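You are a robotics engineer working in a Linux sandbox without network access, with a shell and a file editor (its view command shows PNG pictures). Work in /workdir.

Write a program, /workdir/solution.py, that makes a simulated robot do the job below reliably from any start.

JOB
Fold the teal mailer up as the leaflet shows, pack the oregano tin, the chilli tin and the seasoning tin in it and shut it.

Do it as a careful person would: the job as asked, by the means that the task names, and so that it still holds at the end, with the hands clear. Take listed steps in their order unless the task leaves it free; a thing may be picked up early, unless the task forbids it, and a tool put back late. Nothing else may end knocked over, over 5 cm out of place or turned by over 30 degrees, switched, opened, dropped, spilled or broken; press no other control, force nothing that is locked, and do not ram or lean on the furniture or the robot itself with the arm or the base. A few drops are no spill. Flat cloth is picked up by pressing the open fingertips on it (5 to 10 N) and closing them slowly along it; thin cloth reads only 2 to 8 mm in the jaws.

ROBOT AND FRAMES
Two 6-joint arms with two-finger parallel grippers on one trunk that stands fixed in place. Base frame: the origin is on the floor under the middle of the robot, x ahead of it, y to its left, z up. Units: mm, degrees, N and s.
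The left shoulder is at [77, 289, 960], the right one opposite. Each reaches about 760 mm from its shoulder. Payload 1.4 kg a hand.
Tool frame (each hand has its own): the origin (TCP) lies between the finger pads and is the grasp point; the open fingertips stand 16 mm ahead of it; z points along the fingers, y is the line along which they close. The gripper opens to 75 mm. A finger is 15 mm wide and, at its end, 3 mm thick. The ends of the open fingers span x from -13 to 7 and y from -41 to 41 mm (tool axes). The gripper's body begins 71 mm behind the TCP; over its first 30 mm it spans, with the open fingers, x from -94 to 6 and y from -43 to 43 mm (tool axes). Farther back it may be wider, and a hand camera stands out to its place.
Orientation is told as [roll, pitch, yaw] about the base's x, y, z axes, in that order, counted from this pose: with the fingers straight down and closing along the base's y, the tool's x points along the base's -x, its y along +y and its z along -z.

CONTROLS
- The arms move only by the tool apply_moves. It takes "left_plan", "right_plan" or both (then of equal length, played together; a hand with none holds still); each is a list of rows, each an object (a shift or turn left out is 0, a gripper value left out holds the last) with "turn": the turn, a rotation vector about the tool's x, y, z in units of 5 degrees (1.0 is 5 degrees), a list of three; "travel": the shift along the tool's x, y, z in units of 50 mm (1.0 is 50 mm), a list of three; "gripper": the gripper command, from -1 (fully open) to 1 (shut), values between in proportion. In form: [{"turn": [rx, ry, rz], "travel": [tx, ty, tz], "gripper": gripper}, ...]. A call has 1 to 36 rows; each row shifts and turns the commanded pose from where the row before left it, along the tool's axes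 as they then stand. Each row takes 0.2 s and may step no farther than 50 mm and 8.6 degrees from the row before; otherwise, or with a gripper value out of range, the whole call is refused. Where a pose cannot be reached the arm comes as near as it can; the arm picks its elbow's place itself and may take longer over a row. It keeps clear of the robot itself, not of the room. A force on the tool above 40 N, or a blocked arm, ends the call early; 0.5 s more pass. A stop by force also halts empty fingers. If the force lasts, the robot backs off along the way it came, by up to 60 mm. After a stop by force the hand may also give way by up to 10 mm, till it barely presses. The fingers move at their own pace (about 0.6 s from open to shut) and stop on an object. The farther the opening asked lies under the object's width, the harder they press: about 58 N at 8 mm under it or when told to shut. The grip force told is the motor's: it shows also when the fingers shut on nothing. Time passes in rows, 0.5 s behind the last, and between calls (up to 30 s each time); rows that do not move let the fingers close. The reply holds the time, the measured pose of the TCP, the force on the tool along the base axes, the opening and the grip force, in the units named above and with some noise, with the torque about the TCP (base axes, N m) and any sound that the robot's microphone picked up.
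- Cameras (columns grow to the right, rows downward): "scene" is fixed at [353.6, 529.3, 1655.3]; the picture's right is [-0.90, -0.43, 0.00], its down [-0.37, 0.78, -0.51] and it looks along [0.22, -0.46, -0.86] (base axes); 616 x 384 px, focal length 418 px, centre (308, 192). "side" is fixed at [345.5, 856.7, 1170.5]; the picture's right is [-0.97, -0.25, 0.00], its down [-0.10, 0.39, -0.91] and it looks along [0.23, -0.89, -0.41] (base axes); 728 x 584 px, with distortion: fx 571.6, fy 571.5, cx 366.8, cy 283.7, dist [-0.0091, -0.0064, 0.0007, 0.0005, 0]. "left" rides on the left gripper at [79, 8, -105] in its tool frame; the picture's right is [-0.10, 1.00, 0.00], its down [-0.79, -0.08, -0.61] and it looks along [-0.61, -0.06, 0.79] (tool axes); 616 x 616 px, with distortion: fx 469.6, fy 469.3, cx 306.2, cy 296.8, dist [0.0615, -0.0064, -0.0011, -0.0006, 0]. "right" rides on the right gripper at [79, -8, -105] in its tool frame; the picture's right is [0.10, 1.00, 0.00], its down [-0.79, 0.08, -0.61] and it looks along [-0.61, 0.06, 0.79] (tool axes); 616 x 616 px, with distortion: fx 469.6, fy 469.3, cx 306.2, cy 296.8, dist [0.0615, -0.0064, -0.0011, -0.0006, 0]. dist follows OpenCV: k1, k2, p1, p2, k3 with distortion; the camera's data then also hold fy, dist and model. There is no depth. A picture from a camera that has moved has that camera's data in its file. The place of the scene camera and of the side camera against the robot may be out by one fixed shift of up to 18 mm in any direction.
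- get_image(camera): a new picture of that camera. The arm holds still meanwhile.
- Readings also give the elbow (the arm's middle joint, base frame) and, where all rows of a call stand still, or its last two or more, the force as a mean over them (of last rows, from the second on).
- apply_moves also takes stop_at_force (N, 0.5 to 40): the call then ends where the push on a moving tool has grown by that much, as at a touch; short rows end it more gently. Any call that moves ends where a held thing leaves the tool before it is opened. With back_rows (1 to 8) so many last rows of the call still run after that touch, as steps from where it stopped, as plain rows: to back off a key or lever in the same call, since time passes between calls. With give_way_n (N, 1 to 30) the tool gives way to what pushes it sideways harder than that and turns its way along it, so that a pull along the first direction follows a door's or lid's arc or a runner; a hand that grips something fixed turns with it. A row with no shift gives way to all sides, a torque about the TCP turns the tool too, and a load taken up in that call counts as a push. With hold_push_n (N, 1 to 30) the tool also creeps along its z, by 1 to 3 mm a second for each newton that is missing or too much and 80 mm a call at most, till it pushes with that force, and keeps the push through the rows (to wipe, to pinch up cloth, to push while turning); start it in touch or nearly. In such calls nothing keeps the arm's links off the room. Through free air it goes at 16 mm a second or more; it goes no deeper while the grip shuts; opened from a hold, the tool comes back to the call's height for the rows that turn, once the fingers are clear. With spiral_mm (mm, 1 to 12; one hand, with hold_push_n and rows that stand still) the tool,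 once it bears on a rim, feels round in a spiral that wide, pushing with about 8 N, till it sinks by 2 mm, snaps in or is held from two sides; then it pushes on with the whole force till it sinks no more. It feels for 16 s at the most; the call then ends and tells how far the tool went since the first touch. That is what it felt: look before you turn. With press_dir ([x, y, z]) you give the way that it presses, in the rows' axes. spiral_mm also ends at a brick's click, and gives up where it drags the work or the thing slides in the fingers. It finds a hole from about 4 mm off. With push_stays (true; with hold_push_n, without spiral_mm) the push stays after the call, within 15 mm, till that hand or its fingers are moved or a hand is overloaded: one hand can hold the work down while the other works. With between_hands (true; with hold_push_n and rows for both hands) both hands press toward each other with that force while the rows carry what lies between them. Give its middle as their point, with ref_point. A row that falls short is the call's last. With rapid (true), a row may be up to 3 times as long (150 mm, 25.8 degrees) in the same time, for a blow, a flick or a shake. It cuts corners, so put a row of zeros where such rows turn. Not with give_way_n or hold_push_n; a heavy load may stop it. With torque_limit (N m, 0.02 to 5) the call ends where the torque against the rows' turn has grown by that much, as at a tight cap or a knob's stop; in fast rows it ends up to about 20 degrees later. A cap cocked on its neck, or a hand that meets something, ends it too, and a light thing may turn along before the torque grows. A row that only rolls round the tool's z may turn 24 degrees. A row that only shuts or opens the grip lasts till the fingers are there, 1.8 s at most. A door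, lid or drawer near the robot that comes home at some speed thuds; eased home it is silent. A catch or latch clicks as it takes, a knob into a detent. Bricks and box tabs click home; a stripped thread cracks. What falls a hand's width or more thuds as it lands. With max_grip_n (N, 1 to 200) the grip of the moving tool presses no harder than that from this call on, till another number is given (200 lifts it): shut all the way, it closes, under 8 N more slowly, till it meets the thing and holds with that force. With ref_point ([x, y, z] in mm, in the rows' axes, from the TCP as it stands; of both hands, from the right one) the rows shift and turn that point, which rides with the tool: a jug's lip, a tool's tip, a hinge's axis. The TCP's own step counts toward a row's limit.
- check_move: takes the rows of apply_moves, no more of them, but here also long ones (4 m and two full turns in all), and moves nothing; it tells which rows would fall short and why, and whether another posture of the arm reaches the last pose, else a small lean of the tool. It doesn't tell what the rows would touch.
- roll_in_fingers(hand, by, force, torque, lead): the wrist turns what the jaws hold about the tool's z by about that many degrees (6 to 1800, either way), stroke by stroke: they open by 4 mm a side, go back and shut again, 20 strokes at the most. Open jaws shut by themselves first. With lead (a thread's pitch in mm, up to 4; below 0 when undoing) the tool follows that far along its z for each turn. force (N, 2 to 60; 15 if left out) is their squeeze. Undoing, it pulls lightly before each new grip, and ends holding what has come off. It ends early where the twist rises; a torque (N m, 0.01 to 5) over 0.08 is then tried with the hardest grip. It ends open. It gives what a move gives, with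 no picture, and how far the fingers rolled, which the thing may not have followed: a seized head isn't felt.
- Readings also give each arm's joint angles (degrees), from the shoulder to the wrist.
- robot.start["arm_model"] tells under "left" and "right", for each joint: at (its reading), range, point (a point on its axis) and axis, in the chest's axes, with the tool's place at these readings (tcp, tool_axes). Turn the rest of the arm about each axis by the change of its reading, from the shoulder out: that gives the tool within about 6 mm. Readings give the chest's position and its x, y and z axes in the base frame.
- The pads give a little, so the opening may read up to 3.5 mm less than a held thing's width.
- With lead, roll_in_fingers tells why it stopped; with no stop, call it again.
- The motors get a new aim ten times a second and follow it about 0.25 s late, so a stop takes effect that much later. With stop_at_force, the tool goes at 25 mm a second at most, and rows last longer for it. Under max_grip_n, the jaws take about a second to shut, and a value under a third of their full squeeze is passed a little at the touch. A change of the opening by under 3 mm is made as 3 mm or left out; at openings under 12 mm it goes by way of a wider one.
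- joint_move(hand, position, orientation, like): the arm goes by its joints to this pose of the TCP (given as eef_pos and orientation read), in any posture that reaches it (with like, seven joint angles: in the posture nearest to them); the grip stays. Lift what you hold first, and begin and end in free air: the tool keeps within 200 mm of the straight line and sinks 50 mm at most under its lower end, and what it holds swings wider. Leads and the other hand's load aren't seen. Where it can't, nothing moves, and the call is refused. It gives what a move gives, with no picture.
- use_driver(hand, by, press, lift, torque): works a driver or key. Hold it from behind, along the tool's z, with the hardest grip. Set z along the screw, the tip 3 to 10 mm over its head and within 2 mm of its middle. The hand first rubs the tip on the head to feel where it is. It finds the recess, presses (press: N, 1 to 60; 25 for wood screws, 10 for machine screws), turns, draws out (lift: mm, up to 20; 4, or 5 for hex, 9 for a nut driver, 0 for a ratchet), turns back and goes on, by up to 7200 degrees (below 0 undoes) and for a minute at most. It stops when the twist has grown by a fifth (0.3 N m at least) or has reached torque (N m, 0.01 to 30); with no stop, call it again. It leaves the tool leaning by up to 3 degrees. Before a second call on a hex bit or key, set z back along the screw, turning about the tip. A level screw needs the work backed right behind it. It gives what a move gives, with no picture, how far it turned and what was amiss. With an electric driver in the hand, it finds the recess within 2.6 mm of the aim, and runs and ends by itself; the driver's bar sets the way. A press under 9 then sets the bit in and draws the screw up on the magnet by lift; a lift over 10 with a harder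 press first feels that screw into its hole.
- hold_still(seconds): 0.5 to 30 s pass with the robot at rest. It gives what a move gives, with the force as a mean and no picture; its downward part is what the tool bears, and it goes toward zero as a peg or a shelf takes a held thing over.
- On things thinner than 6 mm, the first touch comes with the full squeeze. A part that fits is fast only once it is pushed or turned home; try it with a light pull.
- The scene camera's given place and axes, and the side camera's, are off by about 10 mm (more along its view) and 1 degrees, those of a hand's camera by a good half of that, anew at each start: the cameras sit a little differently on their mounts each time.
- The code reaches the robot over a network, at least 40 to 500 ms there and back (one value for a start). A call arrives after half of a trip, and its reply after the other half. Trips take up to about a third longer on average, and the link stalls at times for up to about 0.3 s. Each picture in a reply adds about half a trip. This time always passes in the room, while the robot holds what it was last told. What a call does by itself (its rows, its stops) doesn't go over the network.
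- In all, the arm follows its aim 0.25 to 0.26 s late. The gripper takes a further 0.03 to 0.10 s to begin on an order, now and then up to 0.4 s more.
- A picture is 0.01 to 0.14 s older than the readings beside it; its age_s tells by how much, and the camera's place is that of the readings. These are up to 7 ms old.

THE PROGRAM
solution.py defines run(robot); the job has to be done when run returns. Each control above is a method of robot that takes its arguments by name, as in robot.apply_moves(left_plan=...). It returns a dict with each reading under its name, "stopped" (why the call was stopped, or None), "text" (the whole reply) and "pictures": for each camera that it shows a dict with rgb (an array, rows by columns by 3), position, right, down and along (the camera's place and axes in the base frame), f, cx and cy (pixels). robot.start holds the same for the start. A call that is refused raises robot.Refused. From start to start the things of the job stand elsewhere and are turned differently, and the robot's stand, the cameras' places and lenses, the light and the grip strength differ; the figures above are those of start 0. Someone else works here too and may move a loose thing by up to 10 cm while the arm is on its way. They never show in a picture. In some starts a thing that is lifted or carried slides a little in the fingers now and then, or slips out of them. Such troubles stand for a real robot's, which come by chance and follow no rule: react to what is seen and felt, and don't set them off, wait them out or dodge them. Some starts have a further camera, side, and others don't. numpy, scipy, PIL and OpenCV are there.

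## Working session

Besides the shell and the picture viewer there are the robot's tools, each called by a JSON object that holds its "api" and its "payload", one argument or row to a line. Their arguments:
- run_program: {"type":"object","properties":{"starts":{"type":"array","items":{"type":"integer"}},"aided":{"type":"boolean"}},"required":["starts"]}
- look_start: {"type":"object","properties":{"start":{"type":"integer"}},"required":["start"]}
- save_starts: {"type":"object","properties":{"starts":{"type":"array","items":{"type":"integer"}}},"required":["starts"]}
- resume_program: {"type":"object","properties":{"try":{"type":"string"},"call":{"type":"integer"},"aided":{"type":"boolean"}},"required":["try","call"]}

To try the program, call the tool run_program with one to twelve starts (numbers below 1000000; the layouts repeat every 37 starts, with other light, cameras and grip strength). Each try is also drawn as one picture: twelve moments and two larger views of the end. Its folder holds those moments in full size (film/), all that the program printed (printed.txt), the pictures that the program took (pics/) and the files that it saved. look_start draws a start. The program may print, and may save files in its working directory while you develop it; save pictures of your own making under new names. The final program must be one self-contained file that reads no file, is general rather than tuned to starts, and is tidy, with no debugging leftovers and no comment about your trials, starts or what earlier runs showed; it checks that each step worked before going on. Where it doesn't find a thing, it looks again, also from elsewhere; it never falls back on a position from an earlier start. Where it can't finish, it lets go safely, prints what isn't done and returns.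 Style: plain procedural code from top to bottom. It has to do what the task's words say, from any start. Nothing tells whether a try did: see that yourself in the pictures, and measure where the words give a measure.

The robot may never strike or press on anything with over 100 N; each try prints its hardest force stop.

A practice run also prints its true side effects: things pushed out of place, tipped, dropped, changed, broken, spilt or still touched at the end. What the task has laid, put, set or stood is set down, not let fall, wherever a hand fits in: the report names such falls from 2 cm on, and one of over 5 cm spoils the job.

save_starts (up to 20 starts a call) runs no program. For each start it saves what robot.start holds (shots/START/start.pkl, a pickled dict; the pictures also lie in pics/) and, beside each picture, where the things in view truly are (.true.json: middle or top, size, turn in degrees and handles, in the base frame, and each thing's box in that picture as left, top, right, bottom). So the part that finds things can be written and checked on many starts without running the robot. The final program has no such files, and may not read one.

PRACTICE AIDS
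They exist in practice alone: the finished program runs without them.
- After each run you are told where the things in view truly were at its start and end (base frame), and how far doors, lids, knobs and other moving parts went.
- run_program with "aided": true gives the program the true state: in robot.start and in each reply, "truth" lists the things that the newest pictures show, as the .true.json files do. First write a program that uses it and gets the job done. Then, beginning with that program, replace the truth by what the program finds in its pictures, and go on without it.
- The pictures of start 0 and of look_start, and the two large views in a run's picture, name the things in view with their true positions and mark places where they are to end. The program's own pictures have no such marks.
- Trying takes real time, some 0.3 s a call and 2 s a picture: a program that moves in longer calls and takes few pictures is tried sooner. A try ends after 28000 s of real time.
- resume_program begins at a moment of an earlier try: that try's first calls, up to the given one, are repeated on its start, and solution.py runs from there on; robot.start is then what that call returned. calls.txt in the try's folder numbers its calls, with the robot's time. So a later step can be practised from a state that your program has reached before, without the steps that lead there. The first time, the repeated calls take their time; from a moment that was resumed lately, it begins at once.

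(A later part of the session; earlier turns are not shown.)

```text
truly, at the end (base frame, mm): teal mailer middle [398.0, 86.0, 741.0], turned -67.0 degrees; oregano tin middle [395.0, 134.0, 752.0], turned 94.0 degrees; teal mailer inside top [402.0, 87.0, 743.0], turned -67.0 degrees; chilli tin middle [429.0, 53.0, 752.0], turned 77.0 degrees; seasoning tin middle [386.0, 76.0, 752.0], turned 85.0 degrees; teal mailer left wall top middle [361.0, 173.0, 805.0], turned to 87.9 degrees (shut 90.0, open 0.0); teal mailer left back ear middle [390.0, 186.0, 771.0], turned to 89.5 degrees (shut 90.0, open 0.0); teal mailer left outer wall middle [359.0, 176.0, 773.0], turned to 89.6 degrees (shut 90.0, open 0.0); teal mailer left inner wall middle [362.0, 170.0, 774.0], turned to 91.5 degrees (shut 90.0, open 0.0); teal mailer left lid wing middle [365.0, 166.0, 779.0], turned to 89.4 degrees (shut 90.0, open 0.0); teal mailer left front ear middle [330.0, 160.0, 772.0], turned to 89.5 degrees (shut 90.0, open 0.0); narrow packing tray middle [522.0, -126.0, 745.0], turned 82.0 degrees; letter p block middle [532.0, 783.0, 753.0], turned -98.0 degrees; teal mailer lid middle [399.0, 86.0, 802.0], turned to 91.3 degrees (shut 90.0, open 0.0); teal mailer back wall middle [452.0, 109.0, 773.0], turned to 91.0 degrees (shut 90.0, open 0.0); teal mailer right front ear middle [405.0, -15.0, 772.0], turned to 89.5 degrees (shut 90.0, open 0.0)
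truly, parts that move: teal mailer front wall turns from 90 (shut) to 0 (open) degrees: 0 at the start, 0 to 146.7 on the way, 89.3 at the end; teal mailer right front ear turns from 90 (shut) to 0 (open) degrees: -0 at the start, -27.9 to 144.8 on the way, 89.5 at the end; teal mailer left front ear turns from 90 (shut) to 0 (open) degrees: -0 at the start, -27.9 to 159.2 on the way, 89.5 at the end; teal mailer right outer wall turns from 90 (shut) to 0 (open) degrees: -0 at the start, -0 to 90.4 on the way, 89.6 at the end; teal mailer left outer wall turns from 90 (shut) to 0 (open) degrees: -0 at the start, -0 to 90.5 on the way, 89.6 at the end; teal mailer back wall turns from 90 (shut) to 0 (open) degrees: -0 at the start, -0 to 145.7 on the way, 91 at the end; teal mailer right wall top turns from 90 (shut) to 0 (open) degrees: 0 at the start, 0 to 98.6 on the way, 85.3 at the end; teal mailer left wall top turns from 90 (shut) to 0 (open) degrees: 0 at the start, 0 to 99.5 on the way, 87.9 at the end
The mailer is folded, packed and shut.

start 195: the program ran to its end; ended at 1738 s after 697 calls; force stops 0; side effects: none; picture: runs/079_start195/film.png
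truly, at the start (base frame, mm): teal mailer middle [346.0, 259.0, 741.0], turned -97.0 degrees; oregano tin middle [500.0, -63.0, 753.0], turned 108.0 degrees; teal mailer inside top [350.0, 259.0, 743.0], turned -97.0 degrees; chilli tin middle [423.0, -78.0, 753.0], turned 91.0 degrees; seasoning tin middle [346.0, -92.0, 753.0], turned 105.0 degrees; teal mailer front wall middle [257.0, 270.0, 741.0], turned to -0.0 degrees (shut 90.0, open 0.0); teal mailer right outer wall middle [330.0, 130.0, 741.0], turned to -0.0 degrees (shut 90.0, open 0.0); teal mailer back wall middle [436.0, 248.0, 741.0], turned to -0.0 degrees (shut 90.0, open 0.0); teal mailer right front ear middle [243.0, 150.0, 741.0], turned to -0.0 degrees (shut 90.0, open 0.0); teal mailer right wall top middle [326.0, 95.0, 741.0], turned to 0.0 degrees (shut 90.0, open 0.0); teal mailer right back ear middle [420.0, 128.0, 741.0], turned to 0.0 degrees (shut 90.0, open 0.0); teal mailer right inner wall middle [322.0, 61.0, 741.0], turned to 0.0 degrees (shut 90.0, open 0.0); teal mailer left outer wall middle [362.0, 388.0, 741.0], turned to -0.0 degrees (shut 90.0, open 0.0); teal mailer left front ear middle [273.0, 390.0, 741.0], turned to -0.0 degrees (shut 90.0, open 0.0); teal mailer left back ear middle [450.0, 368.0, 741.0], turned to 0.0 degrees (shut 90.0, open 0.0); teal mailer lid middle [525.0, 237.0, 741.0], turned to -0.0 degrees (shut 90.0, open 0.0)
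truly, at the end (base frame, mm): teal mailer middle [414.0, 112.0, 741.0], turned -73.0 degrees; oregano tin middle [412.0, 165.0, 752.0], turned 95.0 degrees; teal mailer inside top [418.0, 114.0, 743.0], turned -73.0 degrees; chilli tin middle [441.0, 74.0, 752.0], turned 78.0 degrees; seasoning tin middle [392.0, 108.0, 752.0], turned 80.0 degrees; teal mailer left wall top middle [386.0, 203.0, 805.0], turned to 86.3 degrees (shut 90.0, open 0.0); teal mailer left outer wall middle [385.0, 207.0, 773.0], turned to 89.6 degrees (shut 90.0, open 0.0); teal mailer left back ear middle [417.0, 213.0, 771.0], turned to 89.5 degrees (shut 90.0, open 0.0); teal mailer left front ear middle [355.0, 193.0, 772.0], turned to 89.5 degrees (shut 90.0, open 0.0); teal mailer left inner wall middle [387.0, 200.0, 774.0], turned to 93.0 degrees (shut 90.0, open 0.0); teal mailer left lid wing middle [390.0, 195.0, 779.0], turned to 92.1 degrees (shut 90.0, open 0.0); narrow packing tray middle [423.0, -78.0, 745.0], turned 101.0 degrees; teal mailer lid middle [415.0, 112.0, 802.0], turned to 91.2 degrees (shut 90.0, open 0.0); teal mailer back wall middle [470.0, 130.0, 773.0], turned to 91.1 degrees (shut 90.0, open 0.0); teal mailer tuck flap middle [361.0, 96.0, 772.0], turned to 88.4 degrees (shut 90.0, open 0.0); teal mailer front wall middle [358.0, 95.0, 773.0], turned to 89.3 degrees (shut 90.0, open 0.0)
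truly, parts that move: teal mailer front wall turns from 90 (shut) to 0 (open) degrees: -0 at the start, -0 to 149.4 on the way, 89.3 at the end; teal mailer right outer wall turns from 90 (shut) to 0 (open) degrees: -0 at the start, -0 to 90.4 on the way, 89.6 at the end; teal mailer back wall turns from 90 (shut) to 0 (open) degrees: -0 at the start, -0 to 143.4 on the way, 91.1 at the end; teal mailer right front ear turns from 90 (shut) to 0 (open) degrees: -0 at the start, -38.3 to 146.6 on the way, 89.5 at the end; teal mailer right wall top turns from 90 (shut) to 0 (open) degrees: 0 at the start, 0 to 97.4 on the way, 85.3 at the end; teal mailer right back ear turns from 90 (shut) to 0 (open) degrees: 0 at the start, -19.8 to 147.3 on the way, 89.5 at the end; teal mailer right inner wall turns from 90 (shut) to 0 (open) degrees: 0 at the start, 0 to 111.9 on the way, 94 at the end; teal mailer left outer wall turns from 90 (shut) to 0 (open) degrees: -0 at the start, -0 to 90.4 on the way, 89.6 at the end
The mailer is folded, packed and shut.

start 196: the program ran to its end; ended at 1552 s after 642 calls; force stops 0; side effects: none; picture: runs/079_start196/film.png
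truly, at the start (base frame, mm): teal mailer middle [380.0, 200.0, 741.0], turned -69.0 degrees; oregano tin middle [526.0, -162.0, 753.0], turned -132.0 degrees; teal mailer inside top [384.0, 202.0, 743.0], turned -69.0 degrees; chilli tin middle [577.0, -221.0, 753.0], turned -149.0 degrees; seasoning tin middle [629.0, -280.0, 753.0], turned -135.0 degrees; teal mailer front wall middle [296.0, 167.0, 741.0], turned to 0.0 degrees (shut 90.0, open 0.0); teal mailer right front ear middle [341.0, 55.0, 741.0], turned to -0.0 degrees (shut 90.0, open 0.0); teal mailer right outer wall middle [428.0, 79.0, 741.0], turned to -0.0 degrees (shut 90.0, open 0.0); teal mailer right wall top middle [440.0, 47.0, 741.0], turned to 0.0 degrees (shut 90.0, open 0.0); teal mailer right inner wall middle [453.0, 15.0, 741.0], turned to 0.0 degrees (shut 90.0, open 0.0); teal mailer left front ear middle [253.0, 281.0, 741.0], turned to -0.0 degrees (shut 90.0, open 0.0); teal mailer back wall middle [465.0, 233.0, 741.0], turned to -0.0 degrees (shut 90.0, open 0.0); teal mailer right back ear middle [507.0, 120.0, 741.0], turned to 0.0 degrees (shut 90.0, open 0.0); teal mailer left outer wall middle [333.0, 321.0, 741.0], turned to -0.0 degrees (shut 90.0, open 0.0); teal mailer left wall top middle [320.0, 354.0, 741.0], turned to 0.0 degrees (shut 90.0, open 0.0); teal mailer left back ear middle [419.0, 346.0, 741.0], turned to 0.0 degrees (shut 90.0, open 0.0)
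truly, at the end (base frame, mm): 
truly, parts that move: teal mailer front wall turns from 90 (shut) to 0 (open) degrees: 0 at the start, 0 to 147.6 on the way, 89.2 at the end; teal mailer right front ear turns from 90 (shut) to 0 (open) degrees: -0 at the start, -30.7 to 150.6 on the way, 89.5 at the end; teal mailer right outer wall turns from 90 (shut) to 0 (open) degrees: -0 at the start, -0 to 90.4 on the way, 89.6 at the end; teal mailer right wall top turns from 90 (shut) to 0 (open) degrees: 0 at the start, 0 to 99 on the way, 81.4 at the end; teal mailer right inner wall turns from 90 (shut) to 0 (open) degrees: 0 at the start, 0 to 110.8 on the way, 97.9 at the end; teal mailer left front ear turns from 90 (shut) to 0 (open) degrees: -0 at the start, -30.7 to 163.7 on the way, 89.5 at the end; teal mailer back wall turns from 90 (shut) to 0 (open) degrees: -0 at the start, -0 to 143.9 on the way, 91.2 at the end; teal mailer right back ear turns from 90 (shut) to 0 (open) degrees: 0 at the start, -21.1 to 146.5 on the way, 89.5 at the end
The mailer is folded, packed and shut.

start 197: the program ran to its end; ended at 1582 s after 650 calls; force stops 0; side effects: none; picture: runs/079_start197/film.png
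truly, at the start (base frame, mm): teal mailer middle [379.0, 58.0, 741.0], turned -66.0 degrees; oregano tin middle [316.0, -319.0, 753.0], turned -66.0 degrees; teal mailer inside top [383.0, 60.0, 743.0], turned -66.0 degrees; chilli tin middle [390.0, -296.0, 753.0], turned -83.0 degrees; seasoning tin middle [465.0, -273.0, 753.0], turned -69.0 degrees; teal mailer front wall middle [297.0, 21.0, 741.0], turned to 0.0 degrees (shut 90.0, open 0.0); teal mailer left front ear middle [248.0, 132.0, 741.0], turned to -0.0 degrees (shut 90.0, open 0.0); teal mailer right front ear middle [348.0, -89.0, 741.0], turned to -0.0 degrees (shut 90.0, open 0.0); teal mailer left outer wall middle [326.0, 177.0, 741.0], turned to -0.0 degrees (shut 90.0, open 0.0); teal mailer right outer wall middle [433.0, -60.0, 741.0], turned to -0.0 degrees (shut 90.0, open 0.0); teal mailer left wall top middle [312.0, 209.0, 741.0], turned to 0.0 degrees (shut 90.0, open 0.0); teal mailer back wall middle [462.0, 96.0, 741.0], turned to -0.0 degrees (shut 90.0, open 0.0); teal mailer right wall top middle [447.0, -92.0, 741.0], turned to 0.0 degrees (shut 90.0, open 0.0); teal mailer left inner wall middle [297.0, 240.0, 741.0], turned to 0.0 degrees (shut 90.0, open 0.0); narrow packing tray middle [390.0, -296.0, 745.0], turned -73.0 degrees; teal mailer left back ear middle [411.0, 206.0, 741.0], turned to 0.0 degrees (shut 90.0, open 0.0)
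truly, at the end (base frame, mm): teal mailer middle [406.0, 83.0, 741.0], turned -67.0 degrees; oregano tin middle [398.0, 131.0, 752.0], turned 18.0 degrees; teal mailer inside top [409.0, 85.0, 743.0], turned -67.0 degrees; chilli tin middle [434.0, 47.0, 752.0], turned -60.0 degrees; seasoning tin middle [384.0, 72.0, 752.0], turned -51.0 degrees; narrow packing tray middle [390.0, -296.0, 745.0], turned -73.0 degrees; teal mailer left wall top middle [369.0, 171.0, 805.0], turned to 84.8 degrees (shut 90.0, open 0.0); teal mailer left back ear middle [398.0, 183.0, 771.0], turned to 89.5 degrees (shut 90.0, open 0.0); teal mailer left outer wall middle [368.0, 174.0, 773.0], turned to 89.6 degrees (shut 90.0, open 0.0); teal mailer left inner wall middle [370.0, 168.0, 774.0], turned to 94.5 degrees (shut 90.0, open 0.0); teal mailer left lid wing middle [372.0, 164.0, 779.0], turned to 89.3 degrees (shut 90.0, open 0.0); teal mailer left front ear middle [338.0, 158.0, 772.0], turned to 89.5 degrees (shut 90.0, open 0.0); letter p block middle [582.0, 633.0, 753.0], turned -98.0 degrees; letter z block middle [582.0, 697.0, 753.0], turned -170.0 degrees; letter r block middle [644.0, 605.0, 753.0], turned -176.0 degrees; letter a block middle [644.0, 665.0, 753.0], turned 168.0 degrees
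truly, parts that move: teal mailer front wall turns from 90 (shut) to 0 (open) degrees: 0 at the start, 0 to 146.8 on the way, 89.2 at the end; teal mailer left front ear turns from 90 (shut) to 0 (open) degrees: -0 at the start, -27.9 to 153 on the way, 89.5 at the end; teal mailer right front ear turns from 90 (shut) to 0 (open) degrees: -0 at the start, -27.9 to 155.6 on the way, 89.5 at the end; teal mailer left outer wall turns from 90 (shut) to 0 (open) degrees: -0 at the start, -0 to 90.4 on the way, 89.6 at the end; teal mailer right outer wall turns from 90 (shut) to 0 (open) degrees: -0 at the start, -0 to 90.5 on the way, 89.6 at the end; teal mailer left wall top turns from 90 (shut) to 0 (open) degrees: 0 at the start, 0 to 99.7 on the way, 84.8 at the end; teal mailer back wall turns from 90 (shut) to 0 (open) degrees: -0 at the start, -0 to 146.8 on the way, 91.2 at the end; teal mailer right wall top turns from 90 (shut) to 0 (open) degrees: 0 at the start, 0 to 98.8 on the way, 85.8 at the end
The mailer is folded, packed and shut.

start 198: the program ran to its end; ended at 1806 s after 667 calls; force stops 0; side effects: none; picture: runs/079_start198/film.png
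truly, at the start (base frame, mm): teal mailer middle [402.0, 106.0, 741.0], turned -124.0 degrees; oregano tin middle [421.0, -212.0, 753.0], turned -76.0 degrees; teal mailer inside top [406.0, 103.0, 743.0], turned -124.0 degrees; chilli tin middle [498.0, -203.0, 753.0], turned -93.0 degrees; seasoning tin middle [576.0, -194.0, 753.0], turned -79.0 degrees; teal mailer front wall middle [328.0, 156.0, 741.0], turned to 0.0 degrees (shut 90.0, open 0.0); teal mailer right front ear middle [260.0, 56.0, 741.0], turned to -0.0 degrees (shut 90.0, open 0.0); teal mailer right outer wall middle [329.0, -2.0, 741.0], turned to -0.0 degrees (shut 90.0, open 0.0); teal mailer right wall top middle [309.0, -31.0, 741.0], turned to 0.0 degrees (shut 90.0, open 0.0); teal mailer right inner wall middle [290.0, -59.0, 741.0], turned to 0.0 degrees (shut 90.0, open 0.0); narrow packing tray middle [498.0, -203.0, 745.0], turned -83.0 degrees; teal mailer right back ear middle [408.0, -45.0, 741.0], turned to 0.0 degrees (shut 90.0, open 0.0); teal mailer back wall middle [477.0, 54.0, 741.0], turned to -0.0 degrees (shut 90.0, open 0.0); teal mailer left front ear middle [397.0, 256.0, 741.0], turned to -0.0 degrees (shut 90.0, open 0.0); teal mailer right lid wing middle [489.0, -87.0, 741.0], turned to 0.0 degrees (shut 90.0, open 0.0); teal mailer left outer wall middle [476.0, 213.0, 741.0], turned to -0.0 degrees (shut 90.0, open 0.0)
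truly, at the end (base frame, mm): teal mailer middle [412.0, 105.0, 741.0], turned -53.0 degrees; oregano tin middle [397.0, 149.0, 752.0], turned -50.0 degrees; teal mailer inside top [415.0, 107.0, 743.0], turned -53.0 degrees; chilli tin middle [452.0, 77.0, 752.0], turned -65.0 degrees; seasoning tin middle [400.0, 94.0, 752.0], turned -54.0 degrees; teal mailer left wall top middle [355.0, 181.0, 805.0], turned to 87.1 degrees (shut 90.0, open 0.0); teal mailer left back ear middle [381.0, 200.0, 771.0], turned to 89.5 degrees (shut 90.0, open 0.0); teal mailer left outer wall middle [353.0, 184.0, 773.0], turned to 89.6 degrees (shut 90.0, open 0.0); teal mailer left inner wall middle [358.0, 178.0, 774.0], turned to 92.2 degrees (shut 90.0, open 0.0); narrow packing tray middle [498.0, -203.0, 745.0], turned -83.0 degrees; teal mailer left lid wing middle [360.0, 175.0, 779.0], turned to 89.6 degrees (shut 90.0, open 0.0); teal mailer left front ear middle [329.0, 161.0, 772.0], turned to 89.5 degrees (shut 90.0, open 0.0); letter p block middle [532.0, 683.0, 753.0], turned -98.0 degrees; teal mailer back wall middle [459.0, 139.0, 773.0], turned to 91.2 degrees (shut 90.0, open 0.0); teal mailer lid middle [412.0, 105.0, 802.0], turned to 91.1 degrees (shut 90.0, open 0.0); teal mailer tuck flap middle [367.0, 71.0, 772.0], turned to 88.5 degrees (shut 90.0, open 0.0)
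truly, parts that move: teal mailer front wall turns from 90 (shut) to 0 (open) degrees: 0 at the start, 0 to 147.1 on the way, 89.2 at the end; teal mailer right front ear turns from 90 (shut) to 0 (open) degrees: -0 at the start, -28.4 to 149 on the way, 89.5 at the end; teal mailer right outer wall turns from 90 (shut) to 0 (open) degrees: -0 at the start, -0 to 90.4 on the way, 89.6 at the end; teal mailer right wall top turns from 90 (shut) to 0 (open) degrees: 0 at the start, 0 to 98.9 on the way, 84.9 at the end; teal mailer right inner wall turns from 90 (shut) to 0 (open) degrees: 0 at the start, 0 to 110.9 on the way, 94.4 at the end; teal mailer right back ear turns from 90 (shut) to 0 (open) degrees: 0 at the start, -29.2 to 146.9 on the way, 89.5 at the end; teal mailer back wall turns from 90 (shut) to 0 (open) degrees: -0 at the start, -0 to 147.3 on the way, 91.2 at the end; teal mailer left front ear turns from 90 (shut) to 0 (open) degrees: -0 at the start, -28.4 to 156.3 on the way, 89.5 at the end
The mailer is folded, packed and shut.
```

View /workdir/runs/079_start192/film.png

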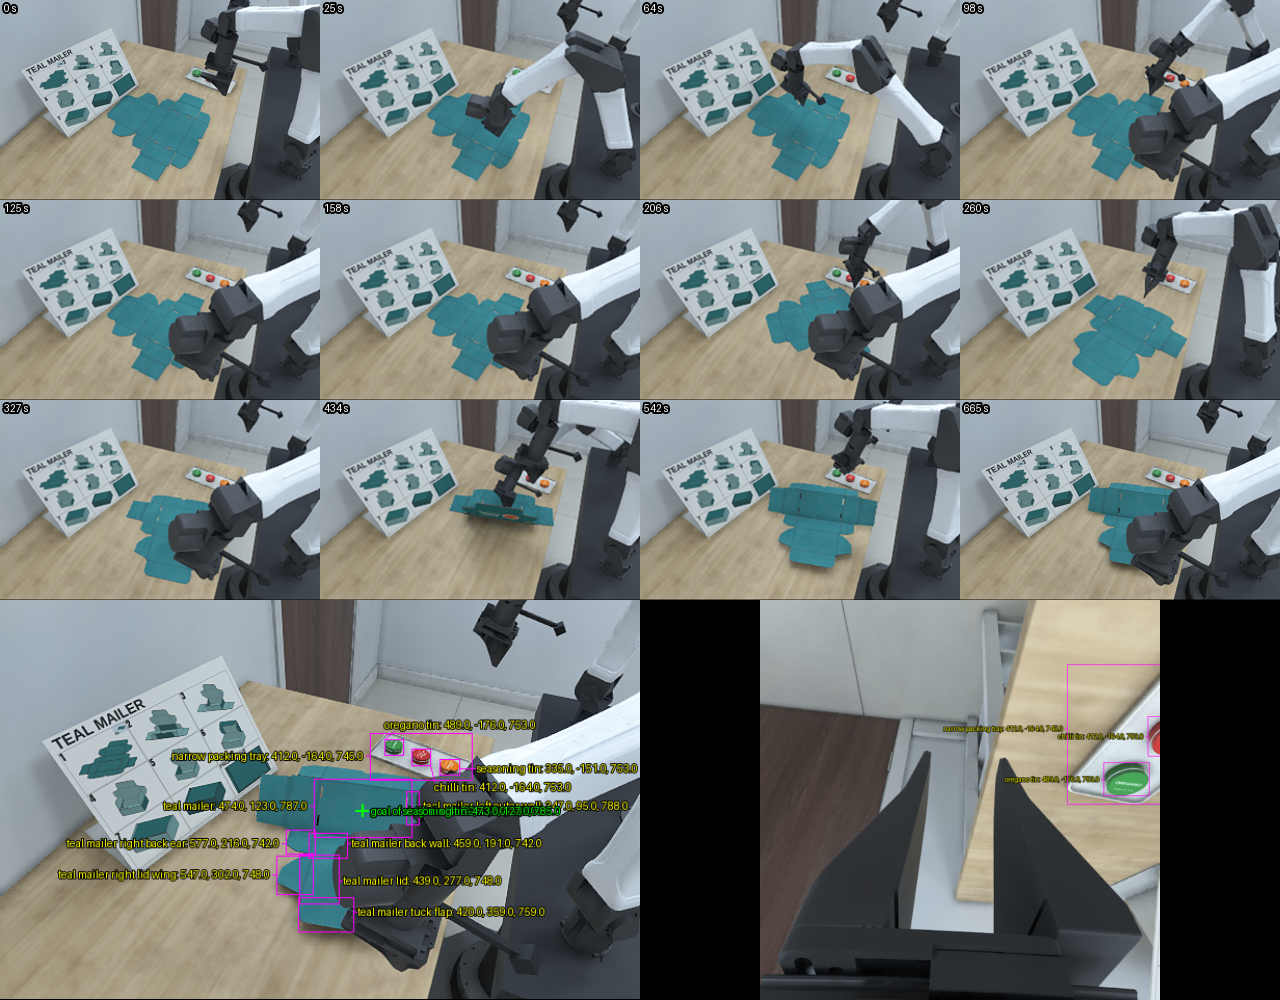

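```bash
cd /workdir; cat src/e_fold.py; ls runs/079_start192/pics | grep png | tail -40 | tr '\n' ' '; sed -n '125,200p' runs/079_start192/calls.txt | awk '{printf "%s:%s:%s ", $1,$2,substr($4,1,5)}'
```

```text
# ---------------------------------------------------------------- folding

def on(name, angles, x, y, off=0.):
    """Where a point of a panel is, 'off' above its outer face, when the creases have these angles."""
    R, t = panel_poses({**S['angles'], **angles})[name]
    return R @ A(x, y, off - CARD / 2) + t


def inward(name, angles):
    """The direction in which a panel's inner face looks."""
    return panel_poses({**S['angles'], **angles})[name][0][:, 2]


def bending(goal, count):
    """Even steps from the creases' present angles to those of a goal."""
    return [{crease: S['angles'].get(crease, 0.) * (1 - share) + angle * share for crease, angle in goal.items()}
            for share in np.linspace(0, 1, count + 1)]


def sprung(goal):
    """Guesses of where creases have come to rest that were to be bent to a goal."""
    return [{}] + [{crease: keep * (angle - 12 * np.sign(angle)) for crease, angle in goal.items()} for keep in (.2, .4, .55, .7)]


def chain(back, lid, tuck):
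    return {'back': back, 'lid': lid, 'tuck': tuck}


def prising_path(goal, force):
    """The way of an open finger that lifts the tuck flap by its edge: from under it or, where it lies flat, by friction."""
    edge = on('tuck', {}, -35, 292)
    depth = 0 if edge[2] < 4 else min(edge[2] - 1, 16)
    start, down, force = (edge, -1.5 * Z * (edge[2] < 12), 2.5) if depth else (edge * (1, 1, 0), -5 * Z, force)

    def step(point, rows, push=(0, 0, 0), tilt=0.):
        axes = Rx(-45 if depth else -min(10 + tilt, 50)) @ tool_axes(lean(X, 28), -X)
        return step_to(point - depth * (Y + Z), axes, opening(32), rows, push, fingertip(axes, 32, Y) + 5 * X)

    path = [step(start + (0, depth + 11, z), rows, push) for z, rows, push in ((45, 1, 0 * Z), (8, 1, 0 * Z), (0, 4, down))] + [step(start, 8, down - force * Y)]
    stages = bending(goal, 8)
    for angles in stages + ([sprung(goal)[3]] if depth else stages[6:1:-2]):
        point, tilt = on('tuck', angles, -35, 292) + start - edge, sum(angles.values())
        path.append(step(point, 2, Rx(tilt) @ (0, -force, tilt / 30), tilt))
    return path + [step(point, 4, tilt=tilt), step(point + (2 * depth + 25) * Y, 3, tilt=tilt)]


def prise():
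    """Lifts the lid with its tuck flap off the table, until it stays so high that a hand can go under it."""
    goal = chain(19, 18, 5)
    for attempt in range(8):
        w = prising_path(goal, 0)[0]
        hover('left', w['point'], w['axes'], w['grip'], w['at'])
        look('left', chain(6., 6., 4.), sprung(goal) + [chain(0, 0, 0)], (6., 2.))
        gap = on('tuck', {}, -35, 292)[2]
        LOG('prise', attempt, 'gap %.1f' % gap, truth_line())
        if gap > 30:
            return
        goal = chain(19, 18, 5) if gap < 4 else chain(30 + attempt, 27 + attempt, 4)
        braced('left', prising_path(goal, 8 + attempt % 3))
    raise GiveUp('the lid does not lift off the table')


def lever_lid(x=-40, slew=35):
    """Goes under the raised tuck flap and swings the lid up on a taut path, which bends the back wall more than the lid."""
    axes = lambda angle: Rz(slew) @ tool_axes(lean(-Y, angle), -X)
    edge, goal = on('tuck', {}, x, 292), chain(80, 36, 3)
    ahead = Rz(slew) @ -Y
    depth = min(edge[2] - 9, 42)
    tip = edge + depth * (ahead - Z) - 3 * Z
    behind = tip - (depth + 25) * ahead
    hover('left', behind + 50 * Z, axes(42))
    plan = [step_to(behind, axes(50)), step_to(tip, axes(50), rows=3)]
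    for share, angles in zip(np.linspace(0, 1, 8), bending(goal, 7)):
        normal, along = inward('tuck', angles), unit(on('tuck', angles, x, 292) - on('tuck', angles, x, 240))
        slope = atan(along[2], along[1])
        point = on('tuck', angles, tip[0], 292 - 1.3 * depth, -3) if slope > 50 else on('tuck', angles, x, 292) + tip - edge
        plan.append(step_to(point, axes(np.interp(slope, (30, 80), (50, 35))), rows=3, force=(1 + share) * (normal + .6 * along)))
    back = [step_to(w['point'] - 8 * unit(w['force']), w['axes'], rows=2) for w in plan[:3:-1]]
    return plan + back, goal


def swing(hand, path, most, shift=0 * Z):
    """Pushes a flap through waypoints, correcting force and aim by how the fingertip keeps up; gives the aim's last shift."""
    extra = 0.
    for w in path:
        expected, normal = np.linalg.norm(w['force']), unit(w['force'])
        force = np.clip(expected + extra, 0, most)
        braced(hand, [{**w, 'point': w['point'] + shift, 'force': force * normal}])
        miss = w['point'] + given(w['point']) - tip_now(hand, w['at'], force * normal)[0]
        extra = force - expected + np.clip(.18 * miss @ normal, -.9, .9)
        shift = np.clip(shift + np.clip(.5 * (miss - miss @ normal * normal), -2.5, 2.5), -9, 9)
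        LOG('   aim', w['point'], 'f %.1f lag %.1f' % (force, miss @ normal), miss)
    return shift


def wall_path(name, x, angles, load=1.):
    """The way of a fingertip on the outer face of the front or back wall."""
    sign, reach = (1, 110) if name == 'back' else (-1, 106)
    return [step_to(np.maximum(on(name, {name: angle}, x, sign * reach, -2), (-999, -999, 4)),
                    tool_axes(lean(-sign * Y, np.interp(angle, (50, 80, 110, 135, 155), (52, 42, 50, 50, 33))), -X), rows=2,
                    force=load * (2.3 + angle / 21 + .4 * max(angle - 132, 0)) * inward(name, {name: angle})) for angle in angles]


def overfold(hand, name, x, start, end=155, most=24):
    """Folds the front or back wall far over and holds it there, so that it springs back to upright."""
    if name == 'back' or start > 25:
        braced(hand, wall_path(name, x, [start - 20], 0))
    swing(hand, wall_path(name, x, np.r_[np.arange(start, 128, 11), np.linspace(133, end, 6)]), most)
    call('hold_still', seconds=12)
    way = wall_path(name, x, np.linspace(end, 70, 6), 0)
    braced(hand, way + [step_to(way[-1]['point'] * (1, 2.1, .8), way[-1]['axes'])])


def tip_back(hand):
    """Tips the mailer onto its back edge by pressing on the standing lid, until the other hand sees its front in the air."""
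    axes, start = TIPPING, dict(S['angles'])
    point = lambda swung: on('tuck', {**start, 'floor': swung}, -35, 268, 5)
    hover(hand, point(-10) + 50 * Z, axes)
    sweep({hand: [step_to(point(-10), axes)]})
    swung, more, place = 0, 3 * np.clip((start['back'] - 59) // 3, 3, 7), S['place']
    for _ in range(3):
        sweep({hand: [step_to(point(angle), axes, rows=2) for angle in np.arange(swung, swung + more + 1, 3)]})
        swung += more
        if S['angles'].get('floor', 0) > 3:
            break
        guesses = [{'floor': tilt, 'back': start['back'] - swung + tilt} for tilt in np.arange(0, swung, 4.)]
        look(OTHER[hand], {'floor': 3., 'back': 5., 'lid': 3.}, guesses)
        more, S['place'] = 6, S['place'] if apart(S['place'], place) < 15 else place
        if S['angles'].get('floor', 0) > 7:
            break
    return [step_to(point(angle), axes, rows=2) for angle in np.arange(swung, -11, -5)] + [step_to(point(-10) + 50 * Z, axes)]


TIPPING = tool_axes(lean(A(1, .2, 0), 25), -X)
HOLD_RIGHT, HOLD_LEFT = step_to((-30, -22, 2), tool_axes(lean(A(.45, .9, 0), 37), -X)), step_to((-35, 10, 2), tool_axes(lean(-Y, 8), -X))
BEHIND = step_to((-70, 205, 16), Rz(25) @ tool_axes(lean(-Y, 55), -X))
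BEFORE = [step_to((-30, y, z), tool_axes(lean(Y, 50), -X), rows=rows) for y, z, rows in ((-165, 30, 1), (-150, 5, 1), (-108, 5, 3))]


def wall_plans():
    """The farthest waypoints of both hands in raising the back and the front wall."""
    left = prising_path(chain(30, 27, 4), 0)[::4]
    left += [step_to(point, Rz(35) @ tool_axes(lean(-Y, rake), -X)) for point, rake in (((-52, 325, 3), 50), ((-25, 230, 110), 45), ((-25, 10, 190), 35))]
    left += [step_to((-35, y, z), TIPPING) for y, z in ((100, 250), (205, 150))]
    return {'left': left + [HOLD_LEFT, BEHIND] + wall_path('back', -45, (35, 90, 150)),
            'right': [HOLD_RIGHT, {**HOLD_RIGHT, 'point': HOLD_RIGHT['point'] - 25 * X}] + BEFORE + wall_path('front', -30, (20, 90, 150))}


def raise_back_wall():
    """Lifts the lid off the table, then goes behind the back wall and folds it up."""
    free = chain(6., 8., 4.)
    park('left')
    hold('right', HOLD_RIGHT)
    for attempt in range(6):
        if S['angles'].get('back', 0) > 74:
            return let_go(30)
        if S['angles'].get('back', 0) < 24:
            prise()
            plan, goal = lever_lid()
            braced('left', plan)
            S['angles'].update(sprung(goal)[3])
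            inspect('left', A(0, 130, 60), A(.6, -.1, -.8), free, sprung(goal) + [dict.fromkeys(goal, 3)])
            continue
        hover('left', BEHIND['point'], BEHIND['axes'])
        start = dict(S['angles'])
        overfold('left', 'back', -45, start['back'], 153.3 + attempt)
        S['angles'].update({'back': 82, 'lid': -10, 'back ear L': -10, 'back ear R': -10})
        inspect('left', A(0, 70, 80), A(.6, .25, -.75), {**free, 'back ear L': 5., 'back ear R': 5.},
                [{'back': back, 'lid': lid} for back in (65, 82) for lid in (-25, -5, 15)] + [start, {'back': 90, 'lid': -20, 'back ear L': -35, 'back ear R': -35}])
    raise GiveUp('the back wall does not stand')


def raise_front_wall():
    """Tips the mailer back, puts a finger under the front wall and folds it up."""
    for attempt in range(5):
        start = S['angles'].get('front', 0)
        if start > 70:
            return
        hover('right', BEFORE[0]['point'], BEFORE[0]['axes'])
        if start < 25:
            way_back = tip_back('left')
            sweep({'right': BEFORE[1:]})
            sweep({'left': way_back})
            S['angles']['floor'] = 0
        hold('left', HOLD_LEFT)
        overfold('right', 'front', -30, max(start, 20), 153.5 + attempt)
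        let_go()
        park('right')
        S['angles'].update({'front': 82, 'front ear L': -6, 'front ear R': -6})
        inspect('left', A(0, 0, 40), A(.35, .1, -.9), {'front': 6., 'back': 4., 'lid': 4., 'front ear L': 5., 'front ear R': 5.},
                [{'front': angle} for angle in (0, 25, 50, 70, 85)] + [{'front': 90, 'front ear L': -32, 'front ear R': -32}], (8., 3.))
    raise GiveUp('the front wall does not stand')
091_right.png 095_left.png 101_left.png 106_left.png 114_left.png 119_left.png 127_left.png 132_left.png 139_left.png 146_left.png 152_left.png 157_left.png 162_left.png 167_left.png 170_left.png 193_left.png 195_left.png 201_right.png 204_right.png 206_right.png 235_left.png 237_left.png 240_left.png 242_left.png 244_left.png 249_left.png 251_left.png 253_left.png 255_left.png 257_left.png 262_left.png 264_left.png 266_left.png 268_left.png 270_left.png 274_left.png 277_left.png 279_left.png 281_left.png 283_left.png 125:359.3:apply 126:365.0:apply 127:366.3:apply 128:366.5:get_i 129:369.3:apply 130:374.2:apply 131:379.1:apply 132:383.1:apply 133:383.3:get_i 134:386.2:apply 135:386.4:get_i 136:392.2:apply 137:393.9:apply 138:395.0:apply 139:396.1:apply 140:397.2:apply 141:398.3:apply 142:399.4:apply 143:400.5:apply 144:401.5:apply 145:402.6:apply 146:404.2:apply 147:406.1:apply 148:407.2:apply 149:408.3:apply 150:409.4:apply 151:410.5:apply 152:411.6:apply 153:424.2:hold_ 154:428.3:apply 155:434.2:apply 156:434.4:get_i 157:439.7:apply 158:439.9:get_i 159:444.7:apply 160:447.2:apply 161:450.9:apply 162:452.0:apply 163:455.9:apply 164:456.1:get_i 165:460.7:apply 166:460.9:get_i 167:465.8:apply 168:466.0:get_i 169:471.3:apply 170:476.2:apply 171:478.9:apply 172:481.4:apply 173:482.5:apply 174:483.7:apply 175:484.8:apply 176:485.9:apply 177:486.9:apply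 178:488.0:apply 179:489.1:apply 180:490.4:apply 181:491.5:apply 182:492.6:apply 183:493.7:apply 184:494.8:apply 185:496.0:apply 186:497.1:apply 187:498.2:apply 188:499.4:apply 189:512.1:hold_ 190:516.6:apply 191:518.9:apply 192:523.6:apply 193:526.4:apply 194:529.7:apply 195:529.9:get_i 196:533.7:apply 197:533.9:get_i 198:542.0:apply 199:542.2:get_i 200:549.8:apply 
```

```bash
cd /workdir && cat > tools/mont.py <<'E'
import sys,glob,cv2,numpy as np
d=glob.glob('/workdir/runs/%s'%sys.argv[1])[0]; ims=[]
for n in sys.argv[2:]:
    p=glob.glob('%s/pics/%03d_*.png'%(d,int(n)))[0]
    im=cv2.resize(cv2.imread(p),(500,500),interpolation=cv2.INTER_AREA); cv2.putText(im,p.split('/')[-1],(5,22),0,.8,(0,255,255),2); ims.append(im)
while len(ims)%3: ims.append(0*ims[0])
cv2.imwrite('/workdir/view/mont.png',np.vstack([np.hstack(ims[i:i+3]) for i in range(0,len(ims),3)]))
E
python3 tools/mont.py 079_start192 193 195 201 204 206 235; cat src/x_debug.py | head -120; cat tools/mk.sh; cat tools/l.sh
```

```text
import pickle, os, json
np.set_printoptions(precision=1, suppress=True, linewidth=220)
_LOG = open('log.txt', 'w')
DBG = {'n': 0, 'T': {}, 'pic': 0}
def LOG(*a): print(*a, file=_LOG, flush=True)
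SHORT = {'front wall': 'front', 'back wall': 'back', 'lid': 'lid', 'tuck flap': 'tuck'}
for _w, _c in (('right', 'R'), ('left', 'L')):
    SHORT.update({_w + ' front ear': 'fe' + _c, _w + ' back ear': 'be' + _c, _w + ' outer wall': 'out' + _c, _w + ' wall top': 'top' + _c,
                  _w + ' inner wall': 'in' + _c, _w + ' lid wing': 'w' + _c, _w + ' wing': 'w' + _c})
def truth_line():
    T = DBG['T']; m = T.get('')
    if m is None: return ''
    return 'M%s y%.0f t%.0f ' % (np.int32(m['centre']), m['yaw'], m['tilt']) + ' '.join('%s%s%.0f' % (n, '=' if t['n'] == DBG['n'] else '~', t['now']) for n, t in sorted(T.items()) if 'now' in t and abs(t['now']) > 1.5)
class Spy:
    def __init__(self, robot):
        self.r = robot; self.start = robot.start; self.Refused = robot.Refused; self.note(robot.start)
    def note(self, r):
        for t in r.get('truth', []):
            n = t['name'].replace('teal mailer', '').strip(); DBG['T'][SHORT.get(n, n)] = dict(t, n=DBG['n'])
    def __getattr__(self, name):
        def call(**k):
            with open('trace.pkl', 'ab') as f: pickle.dump((DBG['n'], {a: b for a, b in S.items() if a in ('aim', 'place', 'angles', 'holder', 'rest', 'tins')}), f)
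            t = __import__('time').time(); r = getattr(self.r, name)(**k); DBG['wait'] = DBG.get('wait', 0) + __import__('time').time() - t
            DBG['n'] += 1; self.note(r)
            if name == 'apply_moves' and 'place' in S and not DBG.get('quiet'):
                F = mailer_frame()[1]; out = []; old = S['reply']; S['reply'] = r
                for h in HANDS:
                    if h + '_plan' in k: out.append('%s%s F%s w%.1f g%.0f' % (h[0].upper(), tip_now(h, DBG.get('at', TIP))[0], (F.T @ A(*r[h + '_force'])).round(0), r[h + '_width'], r[h + '_grasp_force']))
                S['reply'] = old
                bad = ' '.join(l for l in r['text'].split('\n') if 'reach' in l or 'stopped' in l or 'sound' in l or 'heard' in l or 'click' in l)
                LOG('#%d t%.0f' % (DBG['n'], r['time']), *out, '|', truth_line(), bad[:200])
            elif 'heard' in r['text']: LOG('#%d' % DBG['n'], name, [l for l in r['text'].split('\n') if 'heard' in l])
            return r
        return call
def overlay(view, fit=None, k=0, text=''):
    pic, eye, axes, _ = view
    im = np.ascontiguousarray(pic['rgb'][:, :, ::-1]).copy()
    place, angles = (fit['place'], fit['angles']) if fit else (S['place'], S['angles'])
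    if fit: eye, axes = fit['cameras'][k]
    o, F = mailer_frame(place)
    e = visible_edges(pic, F.T @ (eye - o), F.T @ axes, angles); off, found, hidden = find_edges(pic, e, 3)
    for uv, of, f, hd in zip(e['uv'], off, found, hidden):
        cv2.circle(im, tuple(np.int32(uv * 16)), 22, (0, 255, 0) if f and abs(of) < 1.5 else (255, 128, 0) if hd else (0, 0, 255), -1, cv2.LINE_AA, 4)
    cv2.putText(im, text, (4, im.shape[0] - 8), 0, .55, (0, 0, 0), 3); cv2.putText(im, text, (4, im.shape[0] - 8), 0, .55, (255, 255, 255), 1)
    return im
def save_state(tag):
    pickle.dump({k: v for k, v in S.items() if k not in ('robot', 'reply')}, open('state_%s.pkl' % tag, 'wb')); LOG('STATE', tag, 'call', DBG['n'])
def load_state(robot, path, n=0):
    DBG['n'] = n; begin(Spy(robot)); S.update(pickle.load(open(path, 'rb')))
    if 'pose' in vars(robot): robot.pose = dict(S['aim']); DBG['follow'] = 1
def load_at(robot, run, n):
    import glob
    folder = glob.glob('/workdir/runs/%s*' % run)[0]
    load_state(robot, max(glob.glob(folder + '/state_*.pkl'), key=os.path.getmtime), n)
    f = open(folder + '/trace.pkl', 'rb')
    while True:
        k, small = pickle.load(f)
        if k == n: break
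    S.pop('holder', 0), S.pop('rest', 0), S.update(small); save_state('loaded')
def show(*cams):
    if not DBG.get('show'): return
    for c in cams: S['robot'].get_image(camera=c)
    LOG('#%d pic' % DBG['n'], cams, truth_line())
def SEEN(views, fit, *more):
    pickle.dump({'views': [({k: a for k, a in v[0].items() if k not in ('teal', 'light', 'card', 'robot', 'rgb')}, *v[1:]) for v in views], 'jpgs': [cv2.imencode('.jpg', v[0]['rgb'][..., ::-1], [1, 97, cv2.IMWRITE_JPEG_SAMPLING_FACTOR, cv2.IMWRITE_JPEG_SAMPLING_FACTOR_444])[1] for v in views], 'place': S['place'], 'more': more,
                 'truth': {n: t['now'] for n, t in DBG['T'].items() if 'now' in t}, 'by': [f.function for f in __import__('inspect').stack()[2:6]], 'fit': fit}, open('look_%03d.pkl' % DBG['n'], 'wb'))
    for k, v in enumerate(views):
        cv2.imwrite('fit_%03d_%d.jpg' % (DBG['n'], k), overlay(v, fit, k, '#%d %d/%d' % (DBG['n'], fit['good'], fit['seen'])))
    o, F = mailer_frame()
    LOG('#%d look %d/%d m%d' % (DBG['n'], fit['good'], fit['seen'], fit.get('mismatch', 0)), np.r_[(F.T @ A(*(fit['place'] - S['place'])[:2], 0))[:2], fit['place'][2] - S['place'][2]], 'sd', fit['place doubt'],
        ' '.join('%s=%.0f(%.1f)' % (n, fit['angles'][n], d) for n, d in fit['doubt'].items()), '|', truth_line())
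def regauge():
    shift = np.mean([S['error'][h][18:20] for h in HANDS], 0)
    for h in HANDS: S['error'][h][18:20] -= shift
    S['place'][:2] -= shift
def refind(cams):
    views = [snap(c) for c in cams]
    _, x, y, yaw = match_blank(views, S['place'][:2], 60, S['place'][2] + np.arange(-30, 31, 2), 4.)
    fit = fit_mailer(views, A(x, y, yaw), S['angles']); SEEN(views, fit); S['place'] = fit['place']
def truth_room(tray, leaflet, edge):
    n = int(2 * GRID[1] / CELL) + 1; free = np.ones((n, n), np.uint8)
    P = lambda xy: np.int32((xy - GRID[0] + GRID[1]) / CELL)
    cv2.fillPoly(free, [P(placed(A(*tray), np.array([[60, 125], [60, -125], [-60, -125], [-60, 125.]])))], 0)
    free[:, P(A(leaflet, 0))[0]:] = 0; free[P(A(0, 560))[1]:] = 0
    set_room(free == 0, CELLS[..., 0] > leaflet); S['edge'] = edge
def overview(hand='left'):
    c = placed(S['place'], A(0, 50)[None])[0]
    out = unit(np.r_[c - shoulder(hand)[:2], 0]); R = tool_axes(lean(out, 25), -out)
    fly(hand, np.r_[c, TABLE + 190], R, SHUT); refind([hand])
def truth_angles():
    names = {'fe': 'front ear ', 'be': 'back ear ', 'out': 'outer ', 'top': 'top ', 'in': 'inner ', 'w': 'wing '}
    for n, t in DBG['T'].items():
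        if 'now' in t: S['angles'][n if n in PANELS else names[n[:-1]] + n[-1]] = t['now']
def DRAW(views):
    layers = []
    for own in views.values():
        for pic, eye, axes, _ in own:
            im = top_view(pic, eye, axes, pic['rgb'][..., ::-1], *GRID, CELL, TABLE); ok = top_view(pic, eye, axes, 1 - pic['robot'], *GRID, CELL, TABLE) > .99
            im[~ok] = np.nan; layers.append(im)
    import warnings; warnings.simplefilter('ignore')
    im = np.nan_to_num(np.nanmedian(layers, 0)); im[S['room'][0] < 0] = im[S['room'][0] < 0] * .6 + A(0, 0, 100); im[S['room'][1] < 0] = im[S['room'][1] < 0] * .6 + A(100, 0, 0)
    im[:, abs(CELLS[0, :, 0] - S['edge']) < 2] = (0, 255, 0); cv2.imwrite('map.png', np.uint8(im[::-1]))
NAMES = 'bearings layout back front sideR sideL pack wingR wingL tuck shut'.split()
RESUMES = {}
def RESUME(robot):
    DBG['t'] = __import__('time').time()
    if robot.start['time'] < 5:
        begin(Spy(robot)); return 0
    load_at(robot, RESUMES['run'], RESUMES['call']); return NAMES.index(RESUMES['step'])
def STEP_DONE(k):
    import time
    LOG('OK %s #%d %.0fs wait %.0f cpu %.0f' % (NAMES[k], DBG['n'], time.time() - DBG['t'], DBG.get('wait', 0), time.process_time())); save_state(NAMES[k]); DBG['t'] = time.time()
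def SHOW_TRUTH():
    if DBG['T']: print(truth_line())
def SPOIL(path):
    if DBG.get('spoil') and int(abs(S['robot'].start['left_eef_pos'][0])) % 5 < DBG.pop('spoil') and len(path) > 1:
        LOG('SPOILT'); return [{**closing_path([(70, 118, 0)])[0], 'grip': OPEN}]
    return path
#!/bin/bash
# debug build: mk.sh [experiment]
cd /workdir; cat src/[a-w]_*.py src/x_debug.py $1 > solution.py; python3 -m py_compile solution.py
#!/bin/bash
# usage: l.sh RUN [from-stage] [to-stage] -- log without moves ; L=1 keeps the moves
d=$(ls -d /workdir/runs/$1* | head -1); a=${2:+/===== $2\$/}; b=${3:+/===== $3\$/}
sed -n "${a:-1},${b:-\$}p" $d/log.txt | if [ -n "$L" ]; then grep -v 'STATE'; else grep -v '^#[0-9]* t[0-9]\|   aim\| pic \|STATE\|   fly.* lack [0-2] '; fi | sed 's/ sd \[[^]]*\]//; s/  */ /g' | cut -c1-${W:-200}
```

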